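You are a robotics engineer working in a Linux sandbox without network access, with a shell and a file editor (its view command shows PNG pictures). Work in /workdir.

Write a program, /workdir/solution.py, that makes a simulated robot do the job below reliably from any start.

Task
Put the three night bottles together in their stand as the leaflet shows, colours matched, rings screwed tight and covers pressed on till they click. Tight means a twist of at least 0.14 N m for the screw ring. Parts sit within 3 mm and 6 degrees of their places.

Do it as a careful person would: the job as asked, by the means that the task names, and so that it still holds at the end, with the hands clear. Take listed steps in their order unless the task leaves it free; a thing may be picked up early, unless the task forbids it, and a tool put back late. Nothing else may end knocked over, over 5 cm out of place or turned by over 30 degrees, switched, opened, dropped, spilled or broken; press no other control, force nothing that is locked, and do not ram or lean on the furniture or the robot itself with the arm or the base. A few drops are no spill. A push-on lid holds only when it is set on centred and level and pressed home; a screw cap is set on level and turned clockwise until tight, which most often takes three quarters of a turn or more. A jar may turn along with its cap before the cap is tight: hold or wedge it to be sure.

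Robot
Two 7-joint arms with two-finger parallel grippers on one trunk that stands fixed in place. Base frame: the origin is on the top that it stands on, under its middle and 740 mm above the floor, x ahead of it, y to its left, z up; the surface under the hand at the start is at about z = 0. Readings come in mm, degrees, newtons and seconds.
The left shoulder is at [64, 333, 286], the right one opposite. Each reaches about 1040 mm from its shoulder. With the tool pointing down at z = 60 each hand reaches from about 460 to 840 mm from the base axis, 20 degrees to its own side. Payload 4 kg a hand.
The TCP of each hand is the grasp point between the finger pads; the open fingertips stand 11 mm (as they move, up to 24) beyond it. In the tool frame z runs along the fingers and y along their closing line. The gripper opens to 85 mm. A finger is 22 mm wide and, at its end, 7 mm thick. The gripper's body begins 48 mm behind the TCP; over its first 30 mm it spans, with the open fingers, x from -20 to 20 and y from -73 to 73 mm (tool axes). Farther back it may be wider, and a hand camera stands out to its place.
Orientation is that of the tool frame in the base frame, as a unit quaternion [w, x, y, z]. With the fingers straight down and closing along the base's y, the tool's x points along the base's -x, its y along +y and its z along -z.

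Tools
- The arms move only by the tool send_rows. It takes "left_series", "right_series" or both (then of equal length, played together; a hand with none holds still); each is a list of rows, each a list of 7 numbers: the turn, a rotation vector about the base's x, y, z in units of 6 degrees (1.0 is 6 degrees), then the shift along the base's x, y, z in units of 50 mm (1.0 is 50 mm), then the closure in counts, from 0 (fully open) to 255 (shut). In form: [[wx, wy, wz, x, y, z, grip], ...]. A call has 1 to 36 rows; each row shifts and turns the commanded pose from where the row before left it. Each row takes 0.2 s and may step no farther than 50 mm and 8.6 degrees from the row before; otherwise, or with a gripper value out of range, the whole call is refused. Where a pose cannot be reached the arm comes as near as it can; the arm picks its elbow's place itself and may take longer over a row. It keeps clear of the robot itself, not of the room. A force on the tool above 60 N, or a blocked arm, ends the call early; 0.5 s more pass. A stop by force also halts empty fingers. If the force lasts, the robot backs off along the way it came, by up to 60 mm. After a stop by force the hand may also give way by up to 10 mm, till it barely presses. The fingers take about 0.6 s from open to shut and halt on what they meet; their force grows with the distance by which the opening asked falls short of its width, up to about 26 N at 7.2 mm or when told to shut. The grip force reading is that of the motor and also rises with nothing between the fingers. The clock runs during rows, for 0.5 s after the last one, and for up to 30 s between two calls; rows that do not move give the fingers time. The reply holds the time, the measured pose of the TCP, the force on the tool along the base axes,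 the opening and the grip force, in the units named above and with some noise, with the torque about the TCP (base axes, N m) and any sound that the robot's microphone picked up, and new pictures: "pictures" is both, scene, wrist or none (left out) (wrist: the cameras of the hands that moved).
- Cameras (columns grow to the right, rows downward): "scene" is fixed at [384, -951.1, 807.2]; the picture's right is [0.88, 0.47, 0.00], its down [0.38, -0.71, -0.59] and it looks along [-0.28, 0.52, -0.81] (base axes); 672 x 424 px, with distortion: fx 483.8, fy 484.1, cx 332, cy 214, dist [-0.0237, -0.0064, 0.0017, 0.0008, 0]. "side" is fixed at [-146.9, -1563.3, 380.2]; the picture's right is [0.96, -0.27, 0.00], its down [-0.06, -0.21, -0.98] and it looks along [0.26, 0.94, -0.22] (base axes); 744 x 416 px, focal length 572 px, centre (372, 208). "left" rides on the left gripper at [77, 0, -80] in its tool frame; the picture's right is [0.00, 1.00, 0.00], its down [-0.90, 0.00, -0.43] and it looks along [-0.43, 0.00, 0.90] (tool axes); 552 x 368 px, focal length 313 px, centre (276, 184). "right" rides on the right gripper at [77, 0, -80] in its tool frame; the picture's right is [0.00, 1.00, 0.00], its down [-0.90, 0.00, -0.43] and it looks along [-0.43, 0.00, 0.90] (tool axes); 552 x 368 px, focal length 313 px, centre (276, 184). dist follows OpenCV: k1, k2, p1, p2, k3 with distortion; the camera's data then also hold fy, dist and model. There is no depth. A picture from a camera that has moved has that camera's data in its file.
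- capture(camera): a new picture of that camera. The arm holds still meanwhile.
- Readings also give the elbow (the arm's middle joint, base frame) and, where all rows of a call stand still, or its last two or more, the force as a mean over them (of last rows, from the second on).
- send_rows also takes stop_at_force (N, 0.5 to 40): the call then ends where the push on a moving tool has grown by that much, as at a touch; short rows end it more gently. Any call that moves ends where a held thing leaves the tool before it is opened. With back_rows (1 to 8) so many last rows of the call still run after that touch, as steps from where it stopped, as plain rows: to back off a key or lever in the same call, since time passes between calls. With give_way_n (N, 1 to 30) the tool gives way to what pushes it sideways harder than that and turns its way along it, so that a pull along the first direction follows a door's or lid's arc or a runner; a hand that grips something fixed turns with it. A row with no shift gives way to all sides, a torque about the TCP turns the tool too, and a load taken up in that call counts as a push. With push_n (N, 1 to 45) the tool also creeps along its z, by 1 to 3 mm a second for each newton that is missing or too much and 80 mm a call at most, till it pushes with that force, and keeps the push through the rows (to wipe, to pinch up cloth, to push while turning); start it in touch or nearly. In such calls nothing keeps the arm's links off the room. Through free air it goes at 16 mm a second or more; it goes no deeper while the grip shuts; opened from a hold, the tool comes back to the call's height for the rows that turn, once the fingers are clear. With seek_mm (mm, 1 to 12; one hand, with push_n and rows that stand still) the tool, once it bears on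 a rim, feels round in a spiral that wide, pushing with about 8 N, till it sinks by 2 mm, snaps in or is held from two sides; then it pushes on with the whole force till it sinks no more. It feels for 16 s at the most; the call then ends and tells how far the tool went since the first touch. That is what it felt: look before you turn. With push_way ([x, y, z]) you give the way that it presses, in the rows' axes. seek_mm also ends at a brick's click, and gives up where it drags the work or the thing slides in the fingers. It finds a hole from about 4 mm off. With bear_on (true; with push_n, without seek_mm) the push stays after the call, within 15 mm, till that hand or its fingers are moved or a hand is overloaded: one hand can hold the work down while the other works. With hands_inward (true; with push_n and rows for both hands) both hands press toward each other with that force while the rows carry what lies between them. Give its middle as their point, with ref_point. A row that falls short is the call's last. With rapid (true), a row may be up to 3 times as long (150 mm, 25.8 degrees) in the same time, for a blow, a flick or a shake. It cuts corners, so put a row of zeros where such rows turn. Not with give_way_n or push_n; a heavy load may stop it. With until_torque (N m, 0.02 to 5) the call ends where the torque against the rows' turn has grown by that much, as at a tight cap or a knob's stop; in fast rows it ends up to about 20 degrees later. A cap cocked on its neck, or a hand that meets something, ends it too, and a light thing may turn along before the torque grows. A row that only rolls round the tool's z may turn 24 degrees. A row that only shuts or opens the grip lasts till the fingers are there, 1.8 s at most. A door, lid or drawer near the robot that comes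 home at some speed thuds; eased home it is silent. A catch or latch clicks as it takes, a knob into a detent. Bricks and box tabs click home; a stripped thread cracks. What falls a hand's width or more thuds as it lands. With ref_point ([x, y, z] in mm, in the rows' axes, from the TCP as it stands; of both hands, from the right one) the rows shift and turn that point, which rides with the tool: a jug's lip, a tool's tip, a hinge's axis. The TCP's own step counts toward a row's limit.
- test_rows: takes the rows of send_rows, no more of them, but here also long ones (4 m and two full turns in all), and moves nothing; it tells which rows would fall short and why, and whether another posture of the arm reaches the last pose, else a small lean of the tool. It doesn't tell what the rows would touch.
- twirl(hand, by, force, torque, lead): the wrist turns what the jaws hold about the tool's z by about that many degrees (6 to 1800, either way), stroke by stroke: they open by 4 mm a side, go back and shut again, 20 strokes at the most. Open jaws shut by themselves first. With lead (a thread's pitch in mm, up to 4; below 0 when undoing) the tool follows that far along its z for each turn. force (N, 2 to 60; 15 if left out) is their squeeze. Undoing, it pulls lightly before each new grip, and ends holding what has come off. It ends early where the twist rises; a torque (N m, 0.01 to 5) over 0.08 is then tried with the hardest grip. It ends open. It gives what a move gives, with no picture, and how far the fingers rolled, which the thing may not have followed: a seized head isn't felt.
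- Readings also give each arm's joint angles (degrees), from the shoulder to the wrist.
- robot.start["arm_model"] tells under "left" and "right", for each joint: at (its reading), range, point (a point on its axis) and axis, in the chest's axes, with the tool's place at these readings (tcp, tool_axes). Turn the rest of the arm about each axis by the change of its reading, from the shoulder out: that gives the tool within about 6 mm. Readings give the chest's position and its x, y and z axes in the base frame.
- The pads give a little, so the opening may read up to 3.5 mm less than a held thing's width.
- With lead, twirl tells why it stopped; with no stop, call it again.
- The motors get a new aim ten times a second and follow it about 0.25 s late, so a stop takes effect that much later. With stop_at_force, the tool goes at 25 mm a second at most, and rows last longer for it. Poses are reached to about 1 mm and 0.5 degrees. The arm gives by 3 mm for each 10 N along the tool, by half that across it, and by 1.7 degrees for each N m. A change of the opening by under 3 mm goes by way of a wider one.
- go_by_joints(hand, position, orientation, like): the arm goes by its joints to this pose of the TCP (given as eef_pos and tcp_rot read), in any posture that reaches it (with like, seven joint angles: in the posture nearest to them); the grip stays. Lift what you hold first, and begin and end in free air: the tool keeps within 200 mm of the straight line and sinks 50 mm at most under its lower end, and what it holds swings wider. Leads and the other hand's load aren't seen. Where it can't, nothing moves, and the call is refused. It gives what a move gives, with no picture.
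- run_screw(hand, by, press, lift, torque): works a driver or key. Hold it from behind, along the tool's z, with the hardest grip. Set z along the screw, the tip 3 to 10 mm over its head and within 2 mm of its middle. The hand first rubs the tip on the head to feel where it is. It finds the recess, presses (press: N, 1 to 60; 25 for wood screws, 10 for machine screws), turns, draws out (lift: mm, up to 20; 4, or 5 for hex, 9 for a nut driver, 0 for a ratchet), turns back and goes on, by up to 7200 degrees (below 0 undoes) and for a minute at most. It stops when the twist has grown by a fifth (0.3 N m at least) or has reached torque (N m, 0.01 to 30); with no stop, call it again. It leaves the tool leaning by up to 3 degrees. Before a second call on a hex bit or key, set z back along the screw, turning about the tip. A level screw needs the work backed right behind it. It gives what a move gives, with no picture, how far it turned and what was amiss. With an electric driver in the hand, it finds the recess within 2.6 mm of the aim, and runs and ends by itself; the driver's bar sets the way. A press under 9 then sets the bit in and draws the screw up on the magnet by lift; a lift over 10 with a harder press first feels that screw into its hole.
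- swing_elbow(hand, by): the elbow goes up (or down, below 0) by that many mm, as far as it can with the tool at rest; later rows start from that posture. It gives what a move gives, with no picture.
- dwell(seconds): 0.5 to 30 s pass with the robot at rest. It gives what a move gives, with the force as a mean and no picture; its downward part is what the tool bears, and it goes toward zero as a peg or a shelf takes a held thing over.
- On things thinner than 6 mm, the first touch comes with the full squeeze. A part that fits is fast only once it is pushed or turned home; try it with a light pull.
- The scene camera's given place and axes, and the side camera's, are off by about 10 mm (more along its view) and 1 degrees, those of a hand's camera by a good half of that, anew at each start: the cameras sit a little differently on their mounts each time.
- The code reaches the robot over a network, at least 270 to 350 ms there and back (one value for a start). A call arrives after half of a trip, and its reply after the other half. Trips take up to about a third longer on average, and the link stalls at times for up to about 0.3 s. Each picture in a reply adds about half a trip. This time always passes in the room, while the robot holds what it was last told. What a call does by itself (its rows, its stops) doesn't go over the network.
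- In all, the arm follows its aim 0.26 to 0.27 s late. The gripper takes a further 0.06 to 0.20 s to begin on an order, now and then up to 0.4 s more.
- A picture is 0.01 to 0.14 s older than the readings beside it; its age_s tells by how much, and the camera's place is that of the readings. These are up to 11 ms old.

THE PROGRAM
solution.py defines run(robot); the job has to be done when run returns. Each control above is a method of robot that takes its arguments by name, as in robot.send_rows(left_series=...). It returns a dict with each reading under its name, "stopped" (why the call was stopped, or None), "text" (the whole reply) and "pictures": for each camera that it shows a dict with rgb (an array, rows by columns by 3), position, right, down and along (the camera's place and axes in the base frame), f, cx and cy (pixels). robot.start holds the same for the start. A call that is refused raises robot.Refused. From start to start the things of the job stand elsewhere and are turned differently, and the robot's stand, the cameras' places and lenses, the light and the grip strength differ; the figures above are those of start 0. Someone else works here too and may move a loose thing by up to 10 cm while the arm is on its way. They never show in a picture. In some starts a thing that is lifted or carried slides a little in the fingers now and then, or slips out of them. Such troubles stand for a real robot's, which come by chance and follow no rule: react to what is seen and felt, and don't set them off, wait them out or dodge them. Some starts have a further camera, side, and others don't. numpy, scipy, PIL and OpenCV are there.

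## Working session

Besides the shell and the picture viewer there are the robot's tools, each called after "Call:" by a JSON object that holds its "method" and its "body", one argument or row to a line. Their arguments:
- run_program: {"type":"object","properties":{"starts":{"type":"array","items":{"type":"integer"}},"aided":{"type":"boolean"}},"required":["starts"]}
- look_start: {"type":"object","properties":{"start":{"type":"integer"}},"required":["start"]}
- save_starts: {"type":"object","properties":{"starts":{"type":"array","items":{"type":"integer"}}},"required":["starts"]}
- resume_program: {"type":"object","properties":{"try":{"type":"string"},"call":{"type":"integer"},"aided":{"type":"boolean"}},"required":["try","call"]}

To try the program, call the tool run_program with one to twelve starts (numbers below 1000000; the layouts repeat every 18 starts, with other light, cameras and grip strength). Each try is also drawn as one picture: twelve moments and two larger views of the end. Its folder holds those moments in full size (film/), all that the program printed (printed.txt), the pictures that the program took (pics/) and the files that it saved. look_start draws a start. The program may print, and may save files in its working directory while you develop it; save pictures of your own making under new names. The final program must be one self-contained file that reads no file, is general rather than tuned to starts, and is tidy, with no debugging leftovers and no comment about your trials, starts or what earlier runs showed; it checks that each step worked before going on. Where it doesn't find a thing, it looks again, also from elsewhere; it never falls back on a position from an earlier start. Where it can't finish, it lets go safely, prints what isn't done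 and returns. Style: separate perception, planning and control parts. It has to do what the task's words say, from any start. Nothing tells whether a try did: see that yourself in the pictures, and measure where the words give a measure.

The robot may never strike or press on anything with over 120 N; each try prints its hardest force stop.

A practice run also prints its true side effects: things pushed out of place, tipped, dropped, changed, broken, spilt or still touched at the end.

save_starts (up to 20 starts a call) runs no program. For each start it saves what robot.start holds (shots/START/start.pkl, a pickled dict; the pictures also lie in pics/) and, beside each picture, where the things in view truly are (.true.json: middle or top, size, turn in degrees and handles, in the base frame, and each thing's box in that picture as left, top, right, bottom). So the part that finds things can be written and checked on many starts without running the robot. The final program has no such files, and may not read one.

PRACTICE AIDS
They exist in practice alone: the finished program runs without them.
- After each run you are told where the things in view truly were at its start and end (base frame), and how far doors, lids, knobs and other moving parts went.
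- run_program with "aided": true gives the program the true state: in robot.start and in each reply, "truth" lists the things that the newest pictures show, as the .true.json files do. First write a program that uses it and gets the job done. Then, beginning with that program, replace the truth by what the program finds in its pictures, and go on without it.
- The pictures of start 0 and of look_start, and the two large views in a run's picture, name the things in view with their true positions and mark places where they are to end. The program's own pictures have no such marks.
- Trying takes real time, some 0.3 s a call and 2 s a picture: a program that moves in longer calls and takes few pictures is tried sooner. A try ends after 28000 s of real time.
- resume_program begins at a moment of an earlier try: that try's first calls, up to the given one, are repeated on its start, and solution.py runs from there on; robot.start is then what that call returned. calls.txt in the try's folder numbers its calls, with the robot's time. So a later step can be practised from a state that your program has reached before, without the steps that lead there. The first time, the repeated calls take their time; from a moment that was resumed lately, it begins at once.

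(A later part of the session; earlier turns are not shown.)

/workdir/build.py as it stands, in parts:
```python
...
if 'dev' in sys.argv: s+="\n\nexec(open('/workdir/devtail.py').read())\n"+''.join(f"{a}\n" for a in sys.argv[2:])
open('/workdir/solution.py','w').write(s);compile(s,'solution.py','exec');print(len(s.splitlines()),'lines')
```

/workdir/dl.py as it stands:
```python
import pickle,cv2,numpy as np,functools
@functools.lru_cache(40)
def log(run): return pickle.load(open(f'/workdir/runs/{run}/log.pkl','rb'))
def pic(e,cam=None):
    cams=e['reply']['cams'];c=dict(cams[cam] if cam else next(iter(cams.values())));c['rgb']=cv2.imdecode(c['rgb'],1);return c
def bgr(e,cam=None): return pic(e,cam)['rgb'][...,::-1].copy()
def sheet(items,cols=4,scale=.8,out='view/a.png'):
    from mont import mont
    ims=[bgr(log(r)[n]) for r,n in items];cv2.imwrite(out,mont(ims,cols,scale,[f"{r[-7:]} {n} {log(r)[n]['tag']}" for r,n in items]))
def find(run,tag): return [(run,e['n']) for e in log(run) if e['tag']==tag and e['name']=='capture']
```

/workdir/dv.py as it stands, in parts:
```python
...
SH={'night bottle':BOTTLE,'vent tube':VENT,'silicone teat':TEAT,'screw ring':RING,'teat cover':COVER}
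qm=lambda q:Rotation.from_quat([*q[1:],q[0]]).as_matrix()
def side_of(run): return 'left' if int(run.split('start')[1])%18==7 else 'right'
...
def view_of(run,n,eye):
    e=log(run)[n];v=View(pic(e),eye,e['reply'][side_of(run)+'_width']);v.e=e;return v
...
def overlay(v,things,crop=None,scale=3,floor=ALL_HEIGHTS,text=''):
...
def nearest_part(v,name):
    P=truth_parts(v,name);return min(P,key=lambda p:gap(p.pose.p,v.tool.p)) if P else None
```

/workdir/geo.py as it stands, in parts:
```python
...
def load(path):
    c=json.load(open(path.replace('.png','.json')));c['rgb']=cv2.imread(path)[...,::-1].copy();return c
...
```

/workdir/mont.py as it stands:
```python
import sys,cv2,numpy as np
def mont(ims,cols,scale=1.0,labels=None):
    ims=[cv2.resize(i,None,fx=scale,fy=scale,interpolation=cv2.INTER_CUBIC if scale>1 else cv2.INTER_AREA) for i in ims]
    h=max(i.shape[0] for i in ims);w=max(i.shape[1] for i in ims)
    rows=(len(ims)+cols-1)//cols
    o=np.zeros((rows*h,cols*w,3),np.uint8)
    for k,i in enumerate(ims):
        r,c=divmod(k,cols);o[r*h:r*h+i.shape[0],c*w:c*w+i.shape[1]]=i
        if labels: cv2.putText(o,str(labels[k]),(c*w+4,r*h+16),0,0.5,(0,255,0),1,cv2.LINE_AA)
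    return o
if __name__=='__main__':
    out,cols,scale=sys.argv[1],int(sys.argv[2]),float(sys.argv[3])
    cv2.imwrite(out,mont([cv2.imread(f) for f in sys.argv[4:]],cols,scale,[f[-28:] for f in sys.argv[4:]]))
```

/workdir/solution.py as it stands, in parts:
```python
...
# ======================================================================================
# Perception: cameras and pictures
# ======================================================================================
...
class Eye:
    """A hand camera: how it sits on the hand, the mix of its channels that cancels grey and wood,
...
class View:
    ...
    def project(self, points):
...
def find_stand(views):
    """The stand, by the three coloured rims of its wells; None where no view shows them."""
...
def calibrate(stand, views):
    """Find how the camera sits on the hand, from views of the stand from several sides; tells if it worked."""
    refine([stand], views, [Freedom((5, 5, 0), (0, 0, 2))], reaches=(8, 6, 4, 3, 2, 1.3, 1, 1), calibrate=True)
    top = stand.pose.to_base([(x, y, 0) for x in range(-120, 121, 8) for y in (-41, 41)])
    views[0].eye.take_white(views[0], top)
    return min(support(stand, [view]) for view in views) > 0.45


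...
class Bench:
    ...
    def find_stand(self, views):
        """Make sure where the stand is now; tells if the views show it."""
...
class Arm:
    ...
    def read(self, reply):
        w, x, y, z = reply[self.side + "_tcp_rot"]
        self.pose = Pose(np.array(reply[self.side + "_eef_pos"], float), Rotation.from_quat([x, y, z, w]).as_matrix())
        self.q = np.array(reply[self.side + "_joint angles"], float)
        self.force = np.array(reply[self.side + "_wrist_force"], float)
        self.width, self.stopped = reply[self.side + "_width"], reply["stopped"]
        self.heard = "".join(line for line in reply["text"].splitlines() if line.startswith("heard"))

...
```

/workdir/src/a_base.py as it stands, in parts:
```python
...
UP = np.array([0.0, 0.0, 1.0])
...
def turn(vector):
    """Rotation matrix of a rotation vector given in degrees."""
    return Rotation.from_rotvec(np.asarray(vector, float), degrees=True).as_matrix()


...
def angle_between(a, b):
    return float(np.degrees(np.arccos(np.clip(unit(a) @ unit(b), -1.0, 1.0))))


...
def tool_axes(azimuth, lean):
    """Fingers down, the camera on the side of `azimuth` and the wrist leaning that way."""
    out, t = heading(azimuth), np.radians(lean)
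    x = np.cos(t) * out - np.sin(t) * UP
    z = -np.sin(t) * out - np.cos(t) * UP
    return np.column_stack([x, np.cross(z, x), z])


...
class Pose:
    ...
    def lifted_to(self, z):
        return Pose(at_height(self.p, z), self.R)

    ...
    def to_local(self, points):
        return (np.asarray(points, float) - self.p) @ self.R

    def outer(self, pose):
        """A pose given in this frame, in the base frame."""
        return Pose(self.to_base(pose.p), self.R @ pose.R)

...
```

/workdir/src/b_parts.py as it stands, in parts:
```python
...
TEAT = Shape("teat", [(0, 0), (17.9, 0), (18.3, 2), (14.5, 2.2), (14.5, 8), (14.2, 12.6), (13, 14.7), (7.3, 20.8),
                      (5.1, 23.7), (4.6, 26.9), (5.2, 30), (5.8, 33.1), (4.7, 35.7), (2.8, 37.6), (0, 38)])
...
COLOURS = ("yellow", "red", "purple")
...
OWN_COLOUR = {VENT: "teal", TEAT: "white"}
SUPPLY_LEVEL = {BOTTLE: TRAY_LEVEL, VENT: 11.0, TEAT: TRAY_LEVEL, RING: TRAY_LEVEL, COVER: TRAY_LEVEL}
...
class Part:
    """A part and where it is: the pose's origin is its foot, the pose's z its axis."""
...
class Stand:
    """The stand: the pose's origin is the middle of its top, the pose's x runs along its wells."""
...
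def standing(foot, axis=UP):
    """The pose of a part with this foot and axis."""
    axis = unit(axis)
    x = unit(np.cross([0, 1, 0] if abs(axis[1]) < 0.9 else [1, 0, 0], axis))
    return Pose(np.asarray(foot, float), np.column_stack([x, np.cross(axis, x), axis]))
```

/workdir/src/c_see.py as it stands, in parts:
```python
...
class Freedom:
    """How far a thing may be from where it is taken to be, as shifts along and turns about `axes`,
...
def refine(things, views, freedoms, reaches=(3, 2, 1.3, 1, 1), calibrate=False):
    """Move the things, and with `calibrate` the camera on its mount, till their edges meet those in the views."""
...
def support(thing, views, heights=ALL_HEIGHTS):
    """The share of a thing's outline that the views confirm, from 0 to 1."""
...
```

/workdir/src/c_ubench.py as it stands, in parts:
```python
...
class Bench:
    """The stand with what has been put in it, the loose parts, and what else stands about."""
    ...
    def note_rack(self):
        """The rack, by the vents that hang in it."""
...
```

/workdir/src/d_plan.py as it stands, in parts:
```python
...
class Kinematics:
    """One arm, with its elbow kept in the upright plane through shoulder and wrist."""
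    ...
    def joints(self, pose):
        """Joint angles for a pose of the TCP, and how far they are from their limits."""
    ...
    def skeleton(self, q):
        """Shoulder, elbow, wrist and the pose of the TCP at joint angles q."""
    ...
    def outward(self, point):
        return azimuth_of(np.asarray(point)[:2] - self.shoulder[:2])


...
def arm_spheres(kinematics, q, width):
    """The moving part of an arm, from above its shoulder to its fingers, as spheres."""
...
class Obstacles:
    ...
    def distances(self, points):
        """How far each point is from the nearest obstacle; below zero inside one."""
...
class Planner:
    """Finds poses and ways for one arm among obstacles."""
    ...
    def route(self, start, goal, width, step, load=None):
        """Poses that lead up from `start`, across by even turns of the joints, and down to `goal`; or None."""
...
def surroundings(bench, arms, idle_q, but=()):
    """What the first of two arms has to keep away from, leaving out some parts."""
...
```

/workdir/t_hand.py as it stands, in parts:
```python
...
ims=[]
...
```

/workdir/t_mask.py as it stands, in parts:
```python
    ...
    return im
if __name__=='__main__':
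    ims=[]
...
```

```bash
cd /workdir && sed -n '150,600p' runs/019_start0/trace.txt | grep -v "survey\|pic \|hunt\|empty_hand send" | cut -c1-170 | head -170
```

```text
111 [310s/553] lower send {'stop_at_force': 4.0} p=[186.1, -344.0, 117.2] F=[0.1, -0.1, 2.0] w=37.8 q3=20.8 stopped in row 12 (right hand): the force on the tool changed 
   # lower True dz=0.4
112 [313s/555] place send  p=[186.9, -344.3, 173.4] F=[0.1, -0.7, 0.2] w=49.9 q3=21.5  
   # follow sup=0.77 d=[0.8 0.2 0.1] turn=0.0
   # confirm err=[-0.5 -1.  -0.6] tilt=0.0/0
   # ===== bottle purple
   # plan_grasp direct=True low=84.5 az=72 lean=25 slant=25
114 [318s/561] pick send  p=[168.3, 22.2, 258.0] F=[-0.1, 1.0, -0.5] w=49.9 q3=-11.5  
116 [320s/564] pick send  p=[168.4, 23.4, 167.2] F=[-0.1, 0.8, 0.0] w=49.9 q3=-11.3  
   # pin_down 0.00 None
   # examine True purple bottle err=[ 0.  -0.6 -0.3] tilt=0.0/0
118 [325s/569] pick send {'stop_at_force': 5.0} p=[170.1, 21.4, 112.7] F=[-1.1, 0.7, 0.5] w=49.9 q3=-11.0  
119 [327s/571] pick send  p=[170.0, 22.0, 113.5] F=[-0.8, -0.1, -0.9] w=37.2 q3=-11.0  
120 [328s/573] pick send  p=[170.0, 21.8, 128.6] F=[0.7, 0.2, -0.7] w=37.2 q3=-11.2  
   # TROUBLE hover there is no free way for the arm
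   # plan_grasp direct=True low=84.5 az=60 lean=25 slant=25
   # TROUBLE pick there is no free way for the arm
   # plan_grasp direct=True low=84.5 az=60 lean=25 slant=25
154 [448s/770] pick send  p=[294.4, 128.6, 254.8] F=[0.2, 0.4, 0.4] w=50.4 q3=-16.2  
156 [450s/774] pick send  p=[295.2, 128.7, 166.3] F=[-0.2, -0.1, 0.3] w=50.4 q3=-15.9  
   # pin_down 0.42 (array([294.6, 128.8,  78.1]), 179)
   # examine True purple bottle err=[ 0.1 -0.8 -0.4] tilt=0.0/0
158 [455s/782] pick send {'stop_at_force': 5.0} p=[293.9, 129.3, 107.5] F=[-0.2, 0.1, 0.4] w=50.4 q3=-15.4  
159 [457s/786] pick send  p=[294.7, 129.1, 109.0] F=[-0.8, 0.6, 3.0] w=37.2 q3=-15.5  
160 [458s/788] pick send  p=[294.1, 128.5, 122.5] F=[0.1, -0.4, -1.4] w=37.2 q3=-15.5  
   # TROUBLE hover there is no free way for the arm
   # plan_grasp direct=True low=84.5 az=78 lean=25 slant=25
   # TROUBLE pick there is no free way for the arm
   # plan_grasp direct=True low=84.5 az=78 lean=25 slant=25
199 [584s/1056] pick send  p=[146.1, 126.9, 257.7] F=[-1.6, 0.5, 0.3] w=50.1 q3=-16.3  
201 [586s/1060] pick send  p=[147.0, 126.9, 165.9] F=[0.3, -0.2, -0.7] w=50.1 q3=-15.9  
   # pin_down 0.00 None
   # examine True purple bottle err=[-0.1 -1.1 -0.3] tilt=0.0/0
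203 [591s/1067] pick send {'stop_at_force': 5.0} p=[144.7, 128.8, 108.0] F=[-0.9, -0.2, -0.1] w=50.1 q3=-15.4  
204 [593s/1070] pick send  p=[144.7, 129.0, 108.5] F=[-0.3, 0.7, 0.3] w=38.0 q3=-15.4  
205 [594s/1072] pick send  p=[144.8, 129.0, 123.6] F=[0.3, -0.4, -0.6] w=38.0 q3=-15.6  
   # TROUBLE hover there is no free way for the arm
   # plan_grasp direct=True low=84.5 az=60 lean=25 slant=25
   # TROUBLE pick there is no free way for the arm
   # plan_grasp direct=True low=84.5 az=60 lean=25 slant=25
244 [720s/1321] pick send  p=[294.6, 129.0, 254.0] F=[0.9, 0.1, -0.5] w=50.0 q3=-9.2  
246 [722s/1325] pick send  p=[294.5, 129.6, 165.1] F=[0.5, 0.1, -0.3] w=50.0 q3=-9.2  
   # pin_down 0.41 (array([294.5, 128.5,  77.5]), 179)
   # examine True purple bottle err=[-0.7 -0.9 -0.5] tilt=0.0/0
248 [727s/1335] pick send {'stop_at_force': 5.0} p=[294.3, 128.3, 108.5] F=[-0.1, 1.0, 0.2] w=50.0 q3=-9.0  
249 [729s/1338] pick send  p=[294.2, 128.2, 108.4] F=[1.3, 0.8, 0.0] w=38.0 q3=-9.0  
250 [730s/1341] pick send  p=[294.5, 128.3, 122.9] F=[0.4, 0.1, -0.7] w=38.0 q3=-9.1  
   # TROUBLE hover there is no free way for the arm
256 [750s/1380] withdraw send  p=[301.0, -330.8, 329.3] F=[-0.2, 0.1, -0.6] w=62.8 q3=11.6  
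   # ===== vent yellow
   # plan_grasp direct=True low=77.8 az=42 lean=25 slant=25
257 [754s/1386] pick send  p=[263.4, -129.3, 259.9] F=[-0.2, 0.5, -0.1] w=31.9 q3=-6.7  
259 [756s/1390] pick send  p=[262.3, -130.3, 170.5] F=[0.1, -1.1, -0.6] w=31.9 q3=-6.7  
   # examine True vent err=[ 0.2 -0.6  0.3] tilt=0.0/0
261 [761s/1398] pick send {'stop_at_force': 5.0} p=[263.5, -128.3, 115.7] F=[0.3, -0.8, 0.9] w=31.9 q3=-6.5  
262 [762s/1401] pick send  p=[263.7, -128.2, 116.1] F=[0.6, -0.1, 0.9] w=20.7 q3=-6.5  
263 [764s/1403] pick send  p=[264.0, -127.8, 130.5] F=[0.1, -0.6, -0.8] w=20.7 q3=-6.7  
264 [767s/1410] hover send  p=[198.6, -255.5, 233.4] F=[-1.2, -0.5, -0.6] w=20.7 q3=-2.0  
265 [768s/1412] hover send  p=[197.3, -258.1, 236.1] F=[-1.0, -0.1, 0.4] w=20.7 q3=-2.0  
   # follow sup=0.62 d=[ 0.3 -1.4 -0.8] turn=0.5
   # measure_held [23.8  0.8 56.4] err=[ 0.1 -0.1 -0.3] tilt=0.9/1
   # measure_goal [ 196.  -257.9   38.5]
267 [771s/1418] hover send {'stop_at_force': 4.0} p=[197.0, -256.8, 232.5] F=[0.8, -0.6, 0.0] w=20.7 q3=-1.9  
   # follow sup=0.64 d=[-0.3 -0.2 -0.1] turn=0.2
   # measure_held [23.6  0.8 56.6] err=[ 0.2 -0.9  0.2] tilt=0.5/0
   # measure_goal [ 196.1 -258.    38.5]
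269 [777s/1434] lower send {'stop_at_force': 4.0} p=[196.3, -257.4, 143.6] F=[-0.5, 0.3, 0.5] w=20.7 q3=-2.1  
   # lower True dz=0.4
270 [779s/1437] place send  p=[197.5, -258.5, 202.3] F=[0.0, -0.6, 0.4] w=32.5 q3=-2.3  
271 [780s/1438] place send  p=[196.8, -256.3, 198.0] F=[0.7, 0.3, 0.0] w=32.5 q3=-2.4  
   # follow sup=0.83 d=[ 0.  -0.1  0. ] turn=0.0
   # confirm err=[ 0.1 -0.2 -0.1] tilt=0.0/0
   # ===== vent red
   # plan_grasp direct=True low=77.8 az=54 lean=25 slant=25
273 [784s/1446] pick send  p=[260.4, -52.8, 259.9] F=[0.5, -0.6, -0.2] w=32.5 q3=-10.9  
274 [785s/1448] pick send  p=[262.3, -51.7, 259.4] F=[-0.1, -0.7, 0.8] w=32.5 q3=-11.0  
276 [787s/1453] pick send  p=[264.7, -50.1, 167.6] F=[0.1, -0.5, -1.0] w=32.5 q3=-10.6  
   # examine True vent err=[-0.7 -1.2 -0.4] tilt=0.0/0
278 [792s/1461] pick send {'stop_at_force': 5.0} p=[264.3, -50.6, 114.4] F=[1.1, -0.4, 2.7] w=32.9 q3=-10.2  
279 [793s/1465] pick send  p=[264.1, -49.7, 115.6] F=[-0.3, 0.6, 6.2] w=20.6 q3=-10.3  
280 [794s/1467] pick send  p=[263.9, -51.2, 129.2] F=[0.1, -0.4, -0.5] w=20.6 q3=-10.4  
281 [801s/1481] hover send  p=[192.3, -344.1, 231.8] F=[-0.1, 0.2, 0.8] w=20.6 q3=12.8  
282 [802s/1483] hover send  p=[189.4, -345.7, 235.0] F=[-0.4, 0.3, 0.6] w=20.6 q3=13.1  
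   # follow sup=0.66 d=[-0.1 -0.6 -0.8] turn=0.6
   # measure_held [22.   0.5 56.6] err=[-0.5 -0.9  0.2] tilt=0.5/0
   # measure_goal [ 185.6 -345.1   38.5]
284 [804s/1489] hover send {'stop_at_force': 4.0} p=[188.9, -344.4, 231.2] F=[0.4, 0.1, 0.0] w=20.6 q3=12.8  
   # follow sup=0.65 d=[ 0.1 -0.  -0.1] turn=0.1
   # measure_held [22.   0.6 56.7] err=[-0.3 -0.8  0.4] tilt=0.3/1
   # measure_goal [ 185.5 -344.9   38.5]
286 [811s/1505] lower send {'stop_at_force': 4.0} p=[188.3, -344.3, 142.6] F=[0.1, 0.1, -0.2] w=20.6 q3=12.8 stopped in row 23 (right hand): the force on the tool changed
   # lower True dz=0.0
287 [814s/1509] place send  p=[188.3, -345.1, 198.2] F=[0.3, -0.1, 0.7] w=32.9 q3=12.7  
   # follow sup=0.79 d=[-0.1  0.1  0.1] turn=0.0
   # confirm err=[ 0.4 -0.8 -0.1] tilt=0.0/0
   # ===== teat yellow
   # plan_grasp direct=True low=3.2 az=-72 lean=25 slant=25
289 [818s/1516] pick send  p=[121.9, -557.6, 177.1] F=[0.2, 0.2, 0.4] w=40.6 q3=41.6  
291 [820s/1520] pick send  p=[120.7, -556.1, 87.5] F=[0.9, 0.6, 0.0] w=40.6 q3=36.4  
   # pin_down 0.93 (array([ 122. , -556.1,   23.3]), 0)
   # examine True teat err=[-0.1 -0.1  0.3] tilt=0.0/0
293 [826s/1528] pick send {'stop_at_force': 5.0} p=[122.8, -558.2, 30.7] F=[-1.1, -0.2, -0.7] w=40.4 q3=31.7  
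294 [827s/1531] pick send  p=[123.1, -558.9, 32.6] F=[-0.5, -0.9, 5.1] w=28.7 q3=31.9  
295 [828s/1535] pick send  p=[123.2, -558.0, 46.5] F=[0.7, -0.2, -0.1] w=28.7 q3=33.9  
296 [834s/1550] hover send  p=[198.7, -257.4, 184.2] F=[0.2, -0.7, -0.8] w=28.7 q3=-2.7  
297 [835s/1552] hover send  p=[198.5, -257.1, 186.7] F=[0.5, -0.3, -0.1] w=28.7 q3=-2.7  
   # follow sup=0.68 d=[-3.8 -3.1 -3.3] turn=4.0
   # measure_held [-2.9  0.9 13.3] err=[-4.4 -3.4 -1.4] tilt=3.9/1
   # measure_goal [ 196.3 -258.3  115.8]
299 [838s/1561] hover send {'stop_at_force': 4.0} p=[203.6, -253.1, 170.4] F=[0.8, -1.0, -0.5] w=28.7 q3=-2.9  
   # follow sup=0.69 d=[0.1 0.3 0.1] turn=0.5
   # measure_held [-2.8  0.9 13.1] err=[-3.9 -3.1 -0.8] tilt=0.3/4
   # measure_goal [ 196.4 -258.   115.8]
301 [842s/1570] lower send {'stop_at_force': 4.0} p=[203.4, -253.0, 151.7] F=[0.1, 0.1, -0.1] w=28.7 q3=-0.8 stopped in row 7 (right hand): the force on the tool changed 
   # follow sup=0.79 d=[2.7 1.6 1.2] turn=7.5
   # measure_held [1.6 0.8 9.5] err=[-0.3 -0.3 -0.3] tilt=7.4/9
303 [844s/1576] lower send  p=[203.0, -251.9, 176.1] F=[-0.4, 0.4, 0.0] w=28.7 q3=-1.0  
   # lower False dz=31.3
304 [846s/1580] hover send  p=[197.2, -256.1, 189.1] F=[-0.6, -0.1, -0.1] w=28.7 q3=-1.2  
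   # follow sup=0.68 d=[-1.5 -0.7 -0.4] turn=0.7
   # measure_held [ 0.4  0.8 10.4] err=[-1.6 -1.4 -0.7] tilt=1.0/2
   # measure_goal [ 196.1 -258.1  115.8]
306 [848s/1589] hover send {'stop_at_force': 4.0} p=[198.2, -255.0, 168.9] F=[-0.4, 0.9, -0.5] w=28.7 q3=-1.5  
   # follow sup=0.79 d=[1.1 0.5 0.2] turn=0.2
   # measure_held [1.3 0.9 9.7] err=[-0.5 -0.9 -0.6] tilt=0.4/1
   # measure_goal [ 196.5 -258.   115.8]
308 [852s/1599] lower send {'stop_at_force': 4.0} p=[198.2, -255.2, 144.5] F=[-0.1, -0.1, -0.3] w=28.7 q3=-1.4 stopped in row 8 (right hand): the force on the tool change
   # lower True dz=0.1
309 [854s/1604] place send  p=[198.3, -255.8, 200.6] F=[-0.6, 0.4, -0.4] w=41.0 q3=-1.6  
   # follow sup=0.91 d=[-0.4  1.   0.6] turn=0.0
   # confirm err=[ 0.1 -1.  -0.2] tilt=0.0/0
   # ===== teat red
   # plan_grasp direct=True low=3.2 az=-78 lean=25 slant=25
311 [860s/1614] pick send  p=[121.1, -634.7, 178.3] F=[-0.3, 0.0, 0.3] w=40.9 q3=42.6  
313 [862s/1619] pick send  p=[120.3, -635.4, 86.8] F=[-0.5, -0.1, 0.2] w=40.9 q3=38.1  
   # pin_down 0.91 (array([ 121.4, -632.7,   23.7]), 1)
   # examine True teat err=[-0.7 -0.4  0.6] tilt=0.0/0
315 [867s/1628] pick send {'stop_at_force': 5.0} p=[121.3, -633.8, 30.7] F=[0.0, 0.8, -0.3] w=40.9 q3=34.6  
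316 [868s/1631] pick send  p=[121.5, -635.0, 32.8] F=[0.4, -1.4, 4.2] w=28.6 q3=34.8  
317 [870s/1635] pick send  p=[120.5, -634.0, 46.3] F=[0.2, -0.7, 0.1] w=28.6 q3=35.5  
318 [876s/1652] hover send  p=[186.5, -344.8, 183.8] F=[0.2, 0.3, -1.0] w=28.6 q3=14.2  
319 [876s/1655] hover send  p=[187.3, -345.8, 186.1] F=[-0.6, 0.2, 0.0] w=28.6 q3=14.2  
   # follow sup=0.69 d=[-2.2 -0.4 -2.2] turn=1.0
   # measure_held [1.  0.9 9.8] err=[-0.1 -1.2  0.5] tilt=1.0/1
   # measure_goal [ 185.1 -344.8  115.8]
321 [880s/1662] hover send {'stop_at_force': 4.0} p=[188.2, -344.0, 168.5] F=[0.2, 0.6, -0.6] w=28.6 q3=13.6  
   # follow sup=0.76 d=[ 0.  -0.  -0.1] turn=0.1
   # measure_held [1.  0.9 9.9] err=[-0.  -0.7  0. ] tilt=0.1/0
   # measure_goal [ 185.2 -344.8  115.8]
323 [883s/1672] lower send {'stop_at_force': 4.0} p=[188.2, -344.8, 144.5] F=[0.8, -0.3, 0.6] w=28.6 q3=13.4 stopped in row 7 (right hand): the force on the tool changed 
   # lower True dz=0.3
324 [885s/1677] place send  p=[186.9, -344.6, 199.8] F=[-0.1, 0.4, -0.4] w=40.7 q3=13.1  
   # follow sup=0.84 d=[ 0.9 -0.   0.7] turn=0.0
   # confirm err=[ 0.  -0.8 -0.2] tilt=0.0/0
   # ===== ring yellow
   # plan_grasp direct=True low=1.5 az=-36 lean=25 slant=25
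326 [891s/1686] pick send  p=[195.5, -709.4, 173.0] F=[0.7, -0.3, 0.6] w=61.0 q3=30.3  
328 [893s/1690] pick send  p=[196.5, -709.3, 83.6] F=[0.2, -0.3, -1.0] w=61.0 q3=29.4  
   # pin_down 0.82 (array([ 196.3, -708.7,   14.4]), 0)
   # examine True yellow ring err=[ 0.2 -0.6  0.3] tilt=0.0/0
330 [899s/1699] pick send {'stop_at_force': 5.0} p=[197.5, -707.9, 27.4] F=[-0.6, -0.4, -0.9] w=61.0 q3=27.4  
331 [900s/1704] pick send  p=[197.4, -708.3, 27.9] F=[0.2, -1.3, 0.1] w=49.4 q3=27.4  
332 [902s/1707] pick send  p=[197.1, -707.3, 43.6] F=[0.1, 0.5, 0.6] w=49.4 q3=27.9  
   # TROUBLE hover there is no free way for the arm
   # ===== ring red
   # plan_grasp direct=True low=1.5 az=-30 lean=25 slant=25
   # TROUBLE pick there is no free way for the arm
   # TROUBLE inspect there is no free way for the arm
```

```bash
cd /workdir && ls runs/019_start0 shots | head -60; cat > t_noise.py <<'E'
from dv import *
rows=[]
for run in ['019_start0','019_start7']:
    L=[e for e in log(run) if e['name']!='capture'];s=side_of(run);prev=None
    for a,b in zip(L,L[1:]):
        k=s+'_series'
        if b['name']!='send_rows' or k not in b['kw'] or b['reply']['stopped'] or a['reply']['stopped'] or 'push_n' in b['kw'] or 'push_n' in a['kw']:prev=None;continue
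        R=np.array(b['kw'][k]);e=np.array(b['reply'][s+'_eef_pos'])-a['reply'][s+'_eef_pos']-R[:,3:6].sum(0)*50
        if abs(b['reply'][s+'_wrist_force'][2])>2 or abs(a['reply'][s+'_wrist_force'][2])>2:prev=None;continue
        rows.append((len(R),np.linalg.norm(R[:,3:6],axis=1).sum()*50,np.linalg.norm(R[-1,3:6])*50,e,prev,b['tag'],'stop_at_force' in b['kw'],R[-1,3:6]*50));prev=e
for lo,hi in((0,.1),(.1,5),(5,20),(20,70),(70,120),(120,400),(400,2000)):
    E=np.array([r[3] for r in rows if lo<=r[1]<hi]);print(lo,hi,len(E),E.mean(0),E.std(0),np.abs(E).max(0))
P=np.array([[*r[3],*r[4]] for r in rows if r[4] is not None]);print([round(np.corrcoef(P[:,i],P[:,i+3])[0,1],2) for i in range(3)],len(P))
P=np.array([[*r[3],*r[4]] for r in rows if r[4] is not None and r[1]<.1]);print('still',[round(np.corrcoef(P[:,i],P[:,i+3])[0,1],2) for i in range(3)],len(P))
E
python3 t_noise.py; cat t_cmd.py | head -30
```

```text
runs/019_start0:
calls.txt
film
film.png
log.pkl
pics
printed.txt
solution.py
trace.txt

shots:
0
1
10
11
12
13
14
15
16
17
2
3
4
5
6
7
8
9
0 0.1 61 [ 0.03 -0.02  0.04] [ 0.16  0.2   0.26] [ 0.8  0.8  1. ]
0.1 5 89 [ 0.1   0.03  0.07] [ 0.59  0.57  0.58] [ 2.    1.33  1.6 ]
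5 20 47 [ 0.05  0.01 -0.01] [ 0.59  0.47  0.55] [ 1.93  1.1   1.4 ]
20 70 33 [ 0.32 -0.04 -0.24] [ 1.07  1.01  1.07] [ 2.58  2.52  2.94]
70 120 36 [-0.1   0.18 -0.09] [ 1.03  0.85  1.06] [ 2.4  2.3  2.5]
120 400 75 [-0.24 -0.05 -0.08] [ 1.04  0.95  1.1 ] [ 2.78  2.5   2.82]
400 2000 12 [-0.05 -0.3  -0.69] [ 0.95  0.82  0.7 ] [ 1.7   2.13  2.11]
[np.float64(-0.3), np.float64(-0.29), np.float64(-0.28)] 297
still [np.float64(-0.31), np.float64(-0.19), np.float64(-0.51)] 56
import pickle,sys,numpy as np
exec(open('src/a_base.py').read())
np.set_printoptions(precision=1,suppress=True,linewidth=170,sign=' ')
L=pickle.load(open(sys.argv[1]+'/log.pkl','rb'));side=sys.argv[4] if len(sys.argv)>4 else 'right'
qm=lambda q:Rotation.from_quat([*q[1:],q[0]]).as_matrix()
C=None
for e in L:
    r=e['reply'];kw=e['kw'];M=Pose(np.array(r[side+'_eef_pos']),qm(r[side+'_tcp_rot']))
    if e['name']=='capture':
        c=r['cams'].get(side)
        if c is not None and int(sys.argv[2])<=e['n']<=int(sys.argv[3]):print('      cam drift',c['position']-M.to_base([77,0,-80]))
        continue
    mv=0
    if e['name']=='start':C=M
    elif e['name']=='go_by_joints' and kw['hand']==side:C=Pose(np.array(kw['position']),qm(kw['orientation']))
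    elif side+'_series' in kw:
        p0=C.p
        for row in kw[side+'_series']:C=Pose(C.p+50*np.array(row[3:6]),turn(6*np.array(row[:3]))@C.R)
        mv=C.p-p0
    if r['stopped']:C=M
    if int(sys.argv[2])<=e['n']<=int(sys.argv[3]):print(e['n'],e['tag'][:14].ljust(14),e['name'][:2],len(kw.get(side+'_series',[])),'mv',mv,'err',M.p-C.p,turn_between(C.R,M.R),'STOP' if r['stopped'] else '',kw.get('push_n',''),kw.get('stop_at_force',''))
```

```bash
cd /workdir && ls shots/0 shots/0/pics; python3 - <<'E'
import json
d=json.load(open('/workdir/shots/0/pics/000_scene.true.json'));print(type(d));L=d if isinstance(d,list) else d.get('things')
for t in L[:3]+L[-3:]:print(t)
E
```

```text
shots/0:
pics
start.pkl

shots/0/pics:
000_left.json
000_left.png
000_left.true.json
000_right.json
000_right.png
000_right.true.json
000_scene.json
000_scene.png
000_scene.true.json
000_side.json
000_side.png
000_side.true.json
<class 'dict'>
{'name': 'bottle stand', 'centre': [185.0, -344.0, 16.0], 'size': [270.0, 96.0, 32.0], 'yaw': -98.0, 'tilt': 0, 'foot_top_z': [0.0, 32.0], 'box': [333, 154, 433, 258]}
{'name': 'night bottle', 'centre': [170.0, -54.0, 57.0], 'size': [52.0, 52.0, 105.0], 'yaw': -90.0, 'tilt': 0, 'foot_top_z': [4.0, 109.0], 'box': [417, 83, 443, 129]}
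{'name': 'vent tube', 'centre': [261.0, 23.0, 55.0], 'size': [38.0, 38.0, 87.0], 'yaw': -90.0, 'tilt': 0, 'foot_top_z': [11.0, 98.0], 'box': [472, 83, 488, 95]}
{'name': 'teat cover', 'centre': [271.0, -708.0, 28.0], 'size': [50.0, 50.0, 47.0], 'yaw': 90.0, 'tilt': 0, 'foot_top_z': [4.0, 51.0], 'box': [327, 355, 356, 390]}
{'name': 'screw ring', 'centre': [197.0, -632.0, 14.0], 'size': [49.0, 49.0, 20.0], 'yaw': 90.0, 'tilt': 0, 'foot_top_z': [4.0, 25.0], 'box': [310, 303, 339, 332]}
{'name': 'teat cover', 'centre': [272.0, -556.0, 28.0], 'size': [50.0, 50.0, 47.0], 'yaw': 90.0, 'tilt': 0, 'foot_top_z': [4.0, 51.0], 'box': [367, 282, 394, 315]}
```

View /workdir/runs/019_start0/film.png

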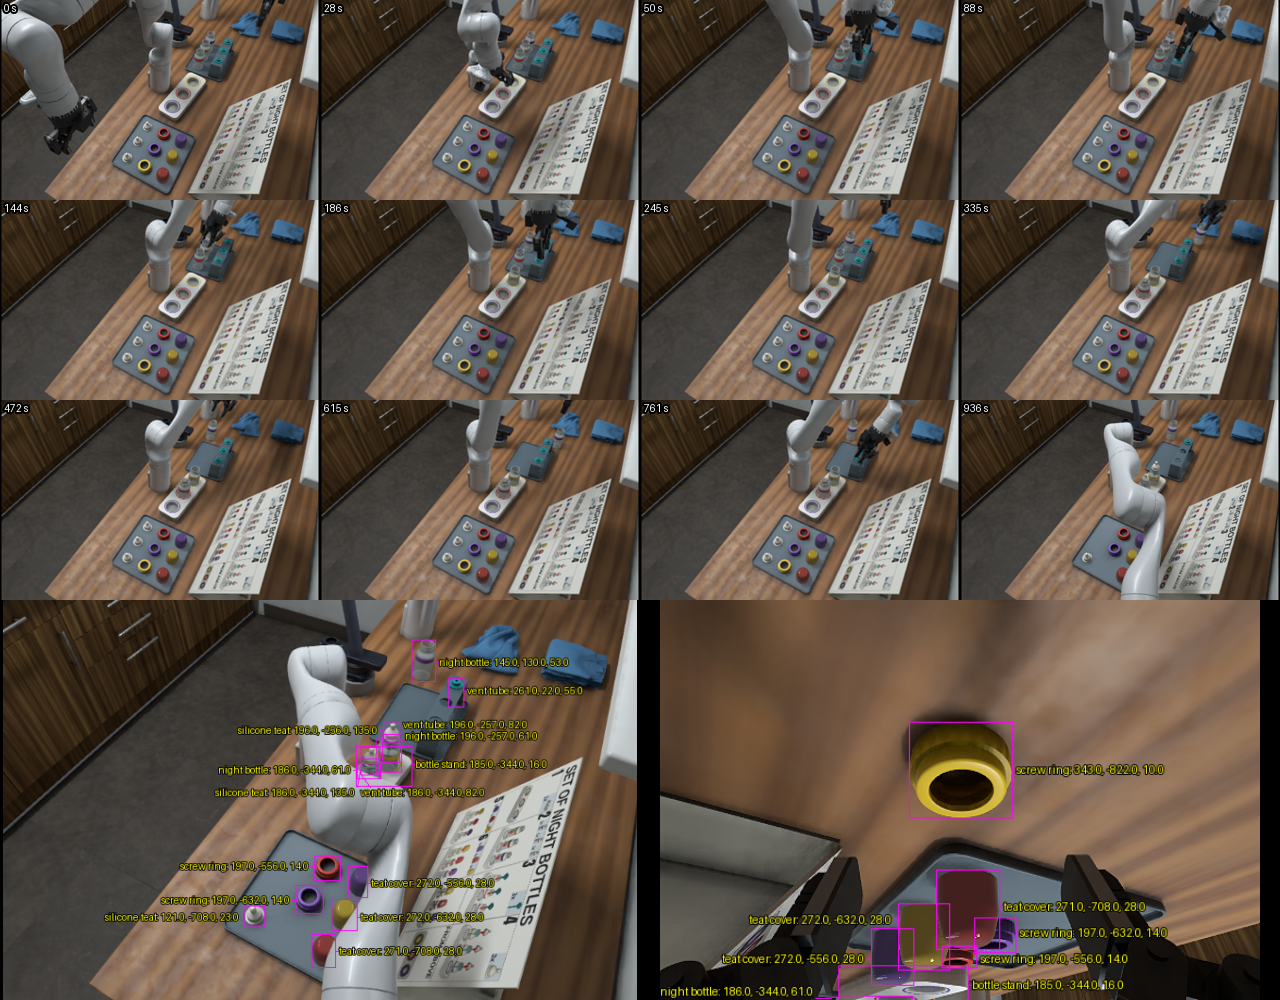

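```bash
cd /workdir && cat > dp.py <<'E'
"""Planner harness: benches from the saved truths."""
from dv import *
import json
def start_of(k):return pickle.load(open(f'/workdir/shots/{k}/start.pkl','rb'))
def things_of(k):
    T={}
    for f in glob.glob(f'/workdir/shots/{k}/pics/*.true.json'):
        for t in json.load(open(f))['things']:T[t['name'],tuple(t['centre'])]=t
    return list(T.values())
def bench_of(k,leaflet=None):
    T=things_of(k);s=[t for t in T if 'stand' in t['name']][0]
    B=Bench(Stand(COLOURS,Pose(np.array([*s['centre'][:2],32.]),turn([0,0,s['yaw']]))));n={}
    for t in T:
        if t['name'] in SH:
            sh=SH[t['name']];i=n[sh]=n.get(sh,-1)+1;B.loose.append(Part(sh,OWN_COLOUR.get(sh,COLOURS[i]),standing([*t['centre'][:2],SUPPLY_LEVEL[sh]])))
    B.note_rack();B.leaflet=leaflet;return B
def arms_of(k):
    st=start_of(k);K=[Kinematics(st,s) for s in(('left','right') if k%18==7 else('right','left'))]
    y=1.7*K[1].shoulder[1];q=K[1].joints(Pose(np.array([300,y,330.]),tool_axes(K[1].outward([300,y]),8)))[0];return K,q
def why(P,pose,width,load=None):
    q,m=P.kinematics.joints(pose);S=arm_spheres(P.kinematics,q,width);d=P.obstacles.distances(S[:,:3])-S[:,3];i=d.argmin()
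    return f"p={pose.p} az={pose.azimuth:.0f} lean={angle_between(-pose.R[:,2],UP):.0f} q={q.round()} margin={m:.0f} room={d[i]:.0f} at {S[i].round()}"
E
cat > t_route.py <<'E'
from dp import *
B=bench_of(0,[np.array([373.5,-725.5,0]),np.array([387.6,-291.5,0])]);K,q=arms_of(0);P=Planner(K[0],surroundings(B,K,q));print(K[0].limits.T)
def show(a,b,w=50):
    print('route',P.route(a,b,w,40) is not None)
    ends=[K[0].joints(p.lifted_to(max(p.p[2],230)))[0] for p in(a,b)]
    for t in np.linspace(0,1,7):print('  ',why(P,K[0].skeleton((1-t)*ends[0]+t*ends[1])[3],w))
show(Pose(np.array([300,-645,330.]),tool_axes(0,8)),Pose(np.array([169.5,-53.7,257]),tool_axes(66,25)))
show(Pose(np.array([197,-707,43.]),tool_axes(-36,25)),Pose(np.array([196,-257,190]),tool_axes(30,25)))
show(Pose(np.array([170,22,128.]),tool_axes(72,25)),Pose(np.array([173,-431,227]),tool_axes(-42,25)))
E
python3 t_route.py
```

```text
[[-175. -126. -175.    2. -175. -117. -175.]
 [ 175.  126.  175.  145.  175.  117.  175.]]
route False
   p=[ 300.03 -645.01  330.  ] az=0 lean=8 q=[-48.  16.  -0.  84.   6.  85.  47.] margin=32 room=49 at [  90. -364.  448.   54.]
   p=[ 380.38 -535.68  314.74] az=11 lean=10 q=[-29.  17.  -0.  86.   5.  86.  39.] margin=31 room=-9 at [ 475. -520.  393.   19.]
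   p=[ 415.96 -409.89  300.7 ] az=22 lean=12 q=[-9. 17. -0. 88.  4. 86. 31.] margin=31 room=-51 at [ 482. -401.  603.   54.]
   p=[ 405.47 -284.71  287.88] az=33 lean=15 q=[10. 18. -0. 90.  3. 87. 23.] margin=30 room=-52 at [ 483. -257.  586.   54.]
   p=[ 353.72 -176.01  276.31] az=44 lean=19 q=[29. 19. -0. 92.  2. 87. 15.] margin=30 room=-4 at [ 435. -121.  570.   54.]
   p=[270.61 -96.39 266.01] az=55 lean=22 q=[48. 20. -0. 94.  0. 88.  7.] margin=29 room=45 at [  98. -287.  444.   54.]
   p=[169.52 -53.68 256.99] az=66 lean=25 q=[68. 21. -0. 96. -1. 88. -1.] margin=29 room=45 at [  82. -275.  444.   54.]
route False
   p=[ 197.01 -707.02  229.99] az=-36 lean=25 q=[-62.  33.  -0.  81.  11.  89.  23.] margin=28 room=37 at [ 103. -410.  427.   54.]
   p=[ 272.1  -624.98  234.89] az=-25 lean=25 q=[-47.  28.  -0.  88.   9.  87.  20.] margin=30 room=39 at [ 115. -388.  434.   54.]
   p=[ 313.67 -531.24  237.93] az=-14 lean=24 q=[-32.  24.  -0.  95.   7.  85.  16.] margin=32 room=-7 at [ 438. -562.  520.   54.]
   p=[ 321.52 -437.78  239.02] az=-2 lean=24 q=[-16.  19.  -0. 102.   6.  83.  12.] margin=34 room=-18 at [ 449. -445.  521.   54.]
   p=[ 299.41 -355.6   238.1 ] az=8 lean=25 q=[ -1.  14.  -0. 109.   4.  81.   8.] margin=36 room=4 at [ 427. -338.  520.   54.]
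   p=[ 254.43 -293.48  235.11] az=19 lean=25 q=[ 14.  10.  -0. 116.   2.  79.   5.] margin=29 room=53 at [  88. -323.  452.   54.]
   p=[ 196.03 -257.    229.99] az=30 lean=25 q=[ 29.   5.  -0. 123.   0.  77.   1.] margin=22 room=55 at [  73. -323.  454.   54.]
route False
   p=[ 170.02   22.02  229.99] az=72 lean=25 q=[72. 31. -0. 85. -0. 89. -0.] margin=28 room=38 at [  86. -247.  430.   54.]
   p=[259.3  -59.91 235.09] az=53 lean=25 q=[53. 27. -0. 91. -0. 87. -0.] margin=30 room=40 at [ 105. -269.  436.   54.]
   p=[ 308.08 -159.45  238.22] az=34 lean=25 q=[34. 22. -0. 98. -0. 85. -0.] margin=32 room=14 at [417. -86. 519.  54.]
   p=[ 315.59 -259.42  239.32] az=15 lean=25 q=[ 15.  18.  -0. 104.  -0.  83.  -0.] margin=34 room=-11 at [ 442. -226.  520.   54.]
   p=[ 287.69 -344.47  238.33] az=-4 lean=25 q=[ -4.  14.  -0. 111.  -0.  81.  -0.] margin=34 room=13 at [ 418. -354.  519.   54.]
   p=[ 235.48 -403.45  235.23] az=-23 lean=25 q=[-23.   9.  -0. 117.  -0.  79.  -0.] margin=28 room=53 at [  85. -340.  452.   54.]
   p=[ 173.01 -431.03  229.99] az=-42 lean=25 q=[-42.   5.  -0. 123.  -0.  77.  -0.] margin=22 room=55 at [  71. -339.  454.   54.]
```

```bash
cd /workdir && cat > replay.py <<'E'
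"""Replays a logged try through the program that made it (or the present one) up to a call."""
import sys,pickle,cv2,numpy as np,glob,time
from dl import log
class Halt(BaseException):pass
class Replay:
    class Refused(Exception):pass
    def __init__(s,run,upto,quiet=True):
        s.L=log(run);s.i=0;s.upto=upto;s.start=s._r(s.L[0]);s.last=s.start;s.tag='';s.log=[];s.t0=time.time();s.quiet=quiet
    def _r(s,e):
        r=dict(e['reply']);r['pictures']={k:{**v,'rgb':cv2.imdecode(v['rgb'],1)} for k,v in r['cams'].items()};return r
    def note(s,*a):
        if not s.quiet:print(s.i,*a)
    def save(s):pass
    def __getattr__(s,name):
        def call(**kw):
            s.i+=1
            if s.i>s.upto or s.i>=len(s.L):raise Halt
            assert s.L[s.i]['name']==name,(s.i,name,s.L[s.i]['name'])
            s.last=s._r(s.L[s.i]);return s.last
        return call
def replay(run,upto,own=True,quiet=True):
    G={'__name__':'sol'};import types;m=types.ModuleType('sol');sys.modules['sol']=m;G=m.__dict__
    exec(compile(open(f'/workdir/runs/{run}/solution.py' if own else '/workdir/solution.py').read(),'solution.py','exec'),G)
    try:G['run'](Replay(run,upto,quiet))
    except Halt:pass
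    return G['_R'][-1],G
E
cat >> dv.py <<'E'
def cal2(run):
    """Eye and stand of a try made by the vision program."""
    f=f'/workdir/view/cal_{run}.pkl';L=log(run);sd=side_of(run)
    ns=[n for _,n in find(run,'set_up') if sd in L[n]['reply']['cams']];r=L[ns[0]]['reply']
    E=Eye(pic(L[ns[0]]),Pose(np.array(r[sd+'_eef_pos']),qm(r[sd+'_tcp_rot'])))
    if not os.path.exists(f):
        V=[view_of(run,n,E) for n in ns[-4:]];S=find_stand(V[:1]);calibrate(S,V)
        pickle.dump((E.shift,E.twist,E.green,E.white_warmth,E.white_brightness,S.colours,S.pose.p,S.pose.R),open(f,'wb'))
    E.shift,E.twist,E.green,E.white_warmth,E.white_brightness,cs,p,R=pickle.load(open(f,'rb'));return E,Stand(cs,Pose(p,R))
E
cat > t_ov.py <<'E'
from dv import *
run='019_start0';E,S=cal2(run);ims=[]
for n in(298,300,305,307):
    v=view_of(run,n,E);T=nearest_part(v,'teat');t=T.t
    T.pose=standing(np.array(t['centre'])-19*UP) 
    im=cv2.resize(bgr(v.e),None,fx=4,fy=4,interpolation=cv2.INTER_CUBIC);m=v.project(T.middle);x,y=((m-75)*4).astype(int)
    ims.append(im[y:y+600,x:x+600]);print(n,t['centre'],t['tilt'])
cv2.imwrite('view/a.png',mont(ims,2,0.8))
E
python3 t_ov.py
```

```text
298 [196.0, -259.0, 177.0] 1
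300 [200.0, -255.0, 161.0] 4
305 [196.0, -257.0, 180.0] 2
307 [197.0, -256.0, 160.0] 1
```

View /workdir/view/a.png

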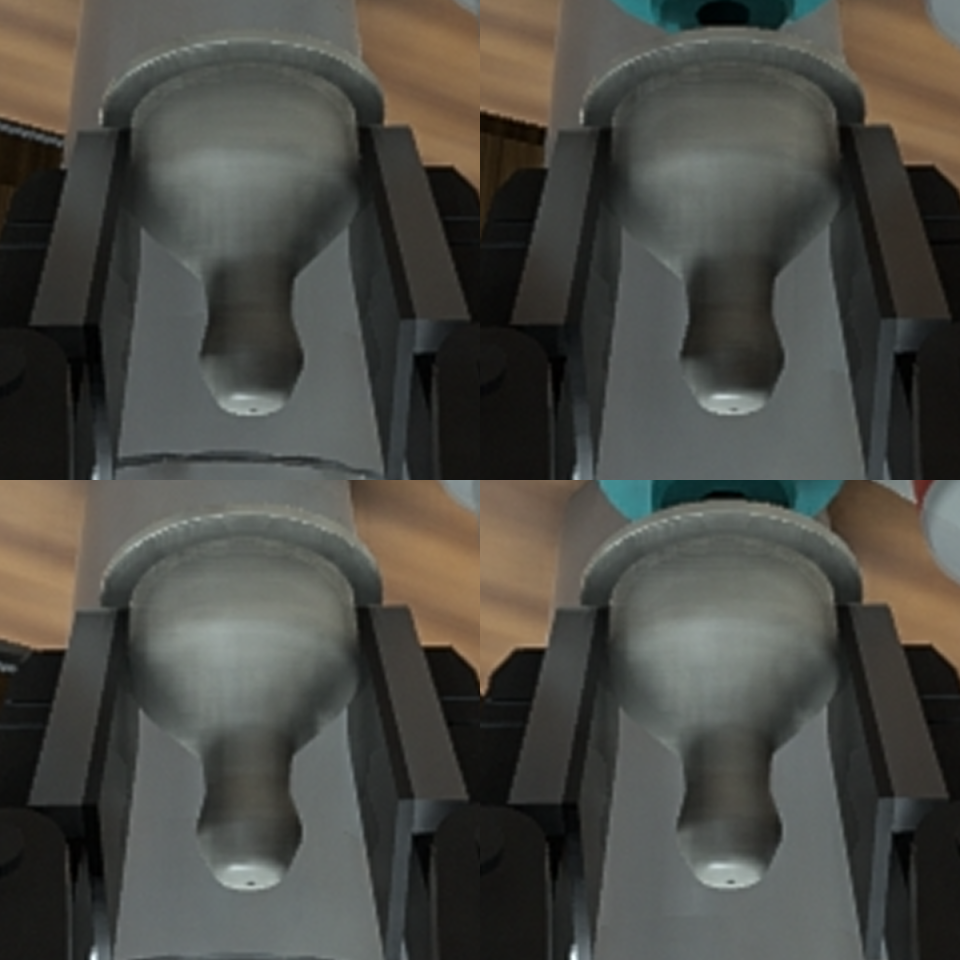

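```bash
cd /workdir && cat t_hand.py | head -40; cat > t_ov.py <<'E'
from dv import *
run='019_start0';E,S=cal2(run);ims=[]
for cre in((),(2,)):
  TEAT.creases=cre
  for n in(298,300):
    v=view_of(run,n,E);R=v.tool.R
    for mid,tl in(([1.3,.9,9.9],25),([-2.9,.9,13.3],21)):
        ax=turn([0,-tl,0])@[0,0,-1.];P=Part(TEAT,'white',v.tool.outer(standing(np.array(mid)-19*ax,ax)))
        for _ in range(2):refine([P],[v],[Freedom((1,1.5,1),(.5,3,.5),R)])
        s=support(P,[v]);print(cre,n,v.tool.to_local(P.middle),round(P.tilt,1),round(s,2))
        if cre==():ims.append(overlay(v,[P],crop=140,scale=4,text=f"{n} {s:.2f}"))
cv2.imwrite('view/a.png',mont(ims,2,0.9))
E
python3 t_ov.py
```

```text
from dv import *
import sys
ims=[]
for run in sys.argv[1:]:
    E,S=cal(run)
    for kind in('bottle','vent','teat','ring','cover'):
        for (_,na),(_,ng),(_,nl),(_,nh),(_,nn) in list(zip(*[find(run,kind+' '+t) for t in('above','gripped','lifted','hover','near')]))[:3]:
            v=view_of(run,na,E);p=nearest_part(v,kind);fl=85 if kind=='vent' else -np.inf
            refine([p],[v],[Freedom((3,3,0),floor=fl)])
            g=view_of(run,ng,E);loc=Pose(g.tool.to_local(p.pose.p),g.tool.R.T@p.pose.R);s=f'{run[4:]} {kind} y0={g.tool.to_local(p.middle)[1]:.1f}'
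            mid0=g.tool.to_local(p.middle)
            for n in(nl,nh,nn):
                h=view_of(run,n,E);q=Part(p.shape,p.colour,Pose(h.tool.to_base(loc.p),h.tool.R@loc.R))
                t0=time.time();q.pose,sc=track(q,[h],Freedom((6,1.5,6),(1,8,1),h.tool.R));dt=time.time()-t0
                T=[t for t in h.e['reply']['truth'] if SH.get(t['name']) is p.shape];T=min(T,key=lambda t:np.linalg.norm(t['centre']-q.middle)) if T else None
                s+=f' | d={np.round(h.tool.to_local(q.middle)-mid0,1)} tilt {q.tilt:.1f}/{T and T["tilt"]} e={np.round((q.middle-T["centre"])@h.tool.R,1) if T else 0} {sc:.2f}'
                if n==nn and len(ims)<15:ims.append(cv2.resize(overlay(h,[q],260,2),(400,400)))
            print(s)
cv2.imwrite('view/a.png',mont(ims,5,1));print(dt)
() 298 [ 0.7   1.7   9.56] 53.0 0.22
() 298 [-3.34  1.4  12.77] 45.7 0.25
() 300 [ 0.87  1.29  9.96] 57.2 0.2
() 300 [-3.11  1.48 13.03] 50.2 0.24
(2,) 298 [ 0.7   1.7   9.56] 53.0 0.22
(2,) 298 [-3.34  1.4  12.77] 45.7 0.25
(2,) 300 [ 0.87  1.29  9.96] 57.2 0.2
(2,) 300 [-3.11  1.48 13.03] 50.2 0.24
```

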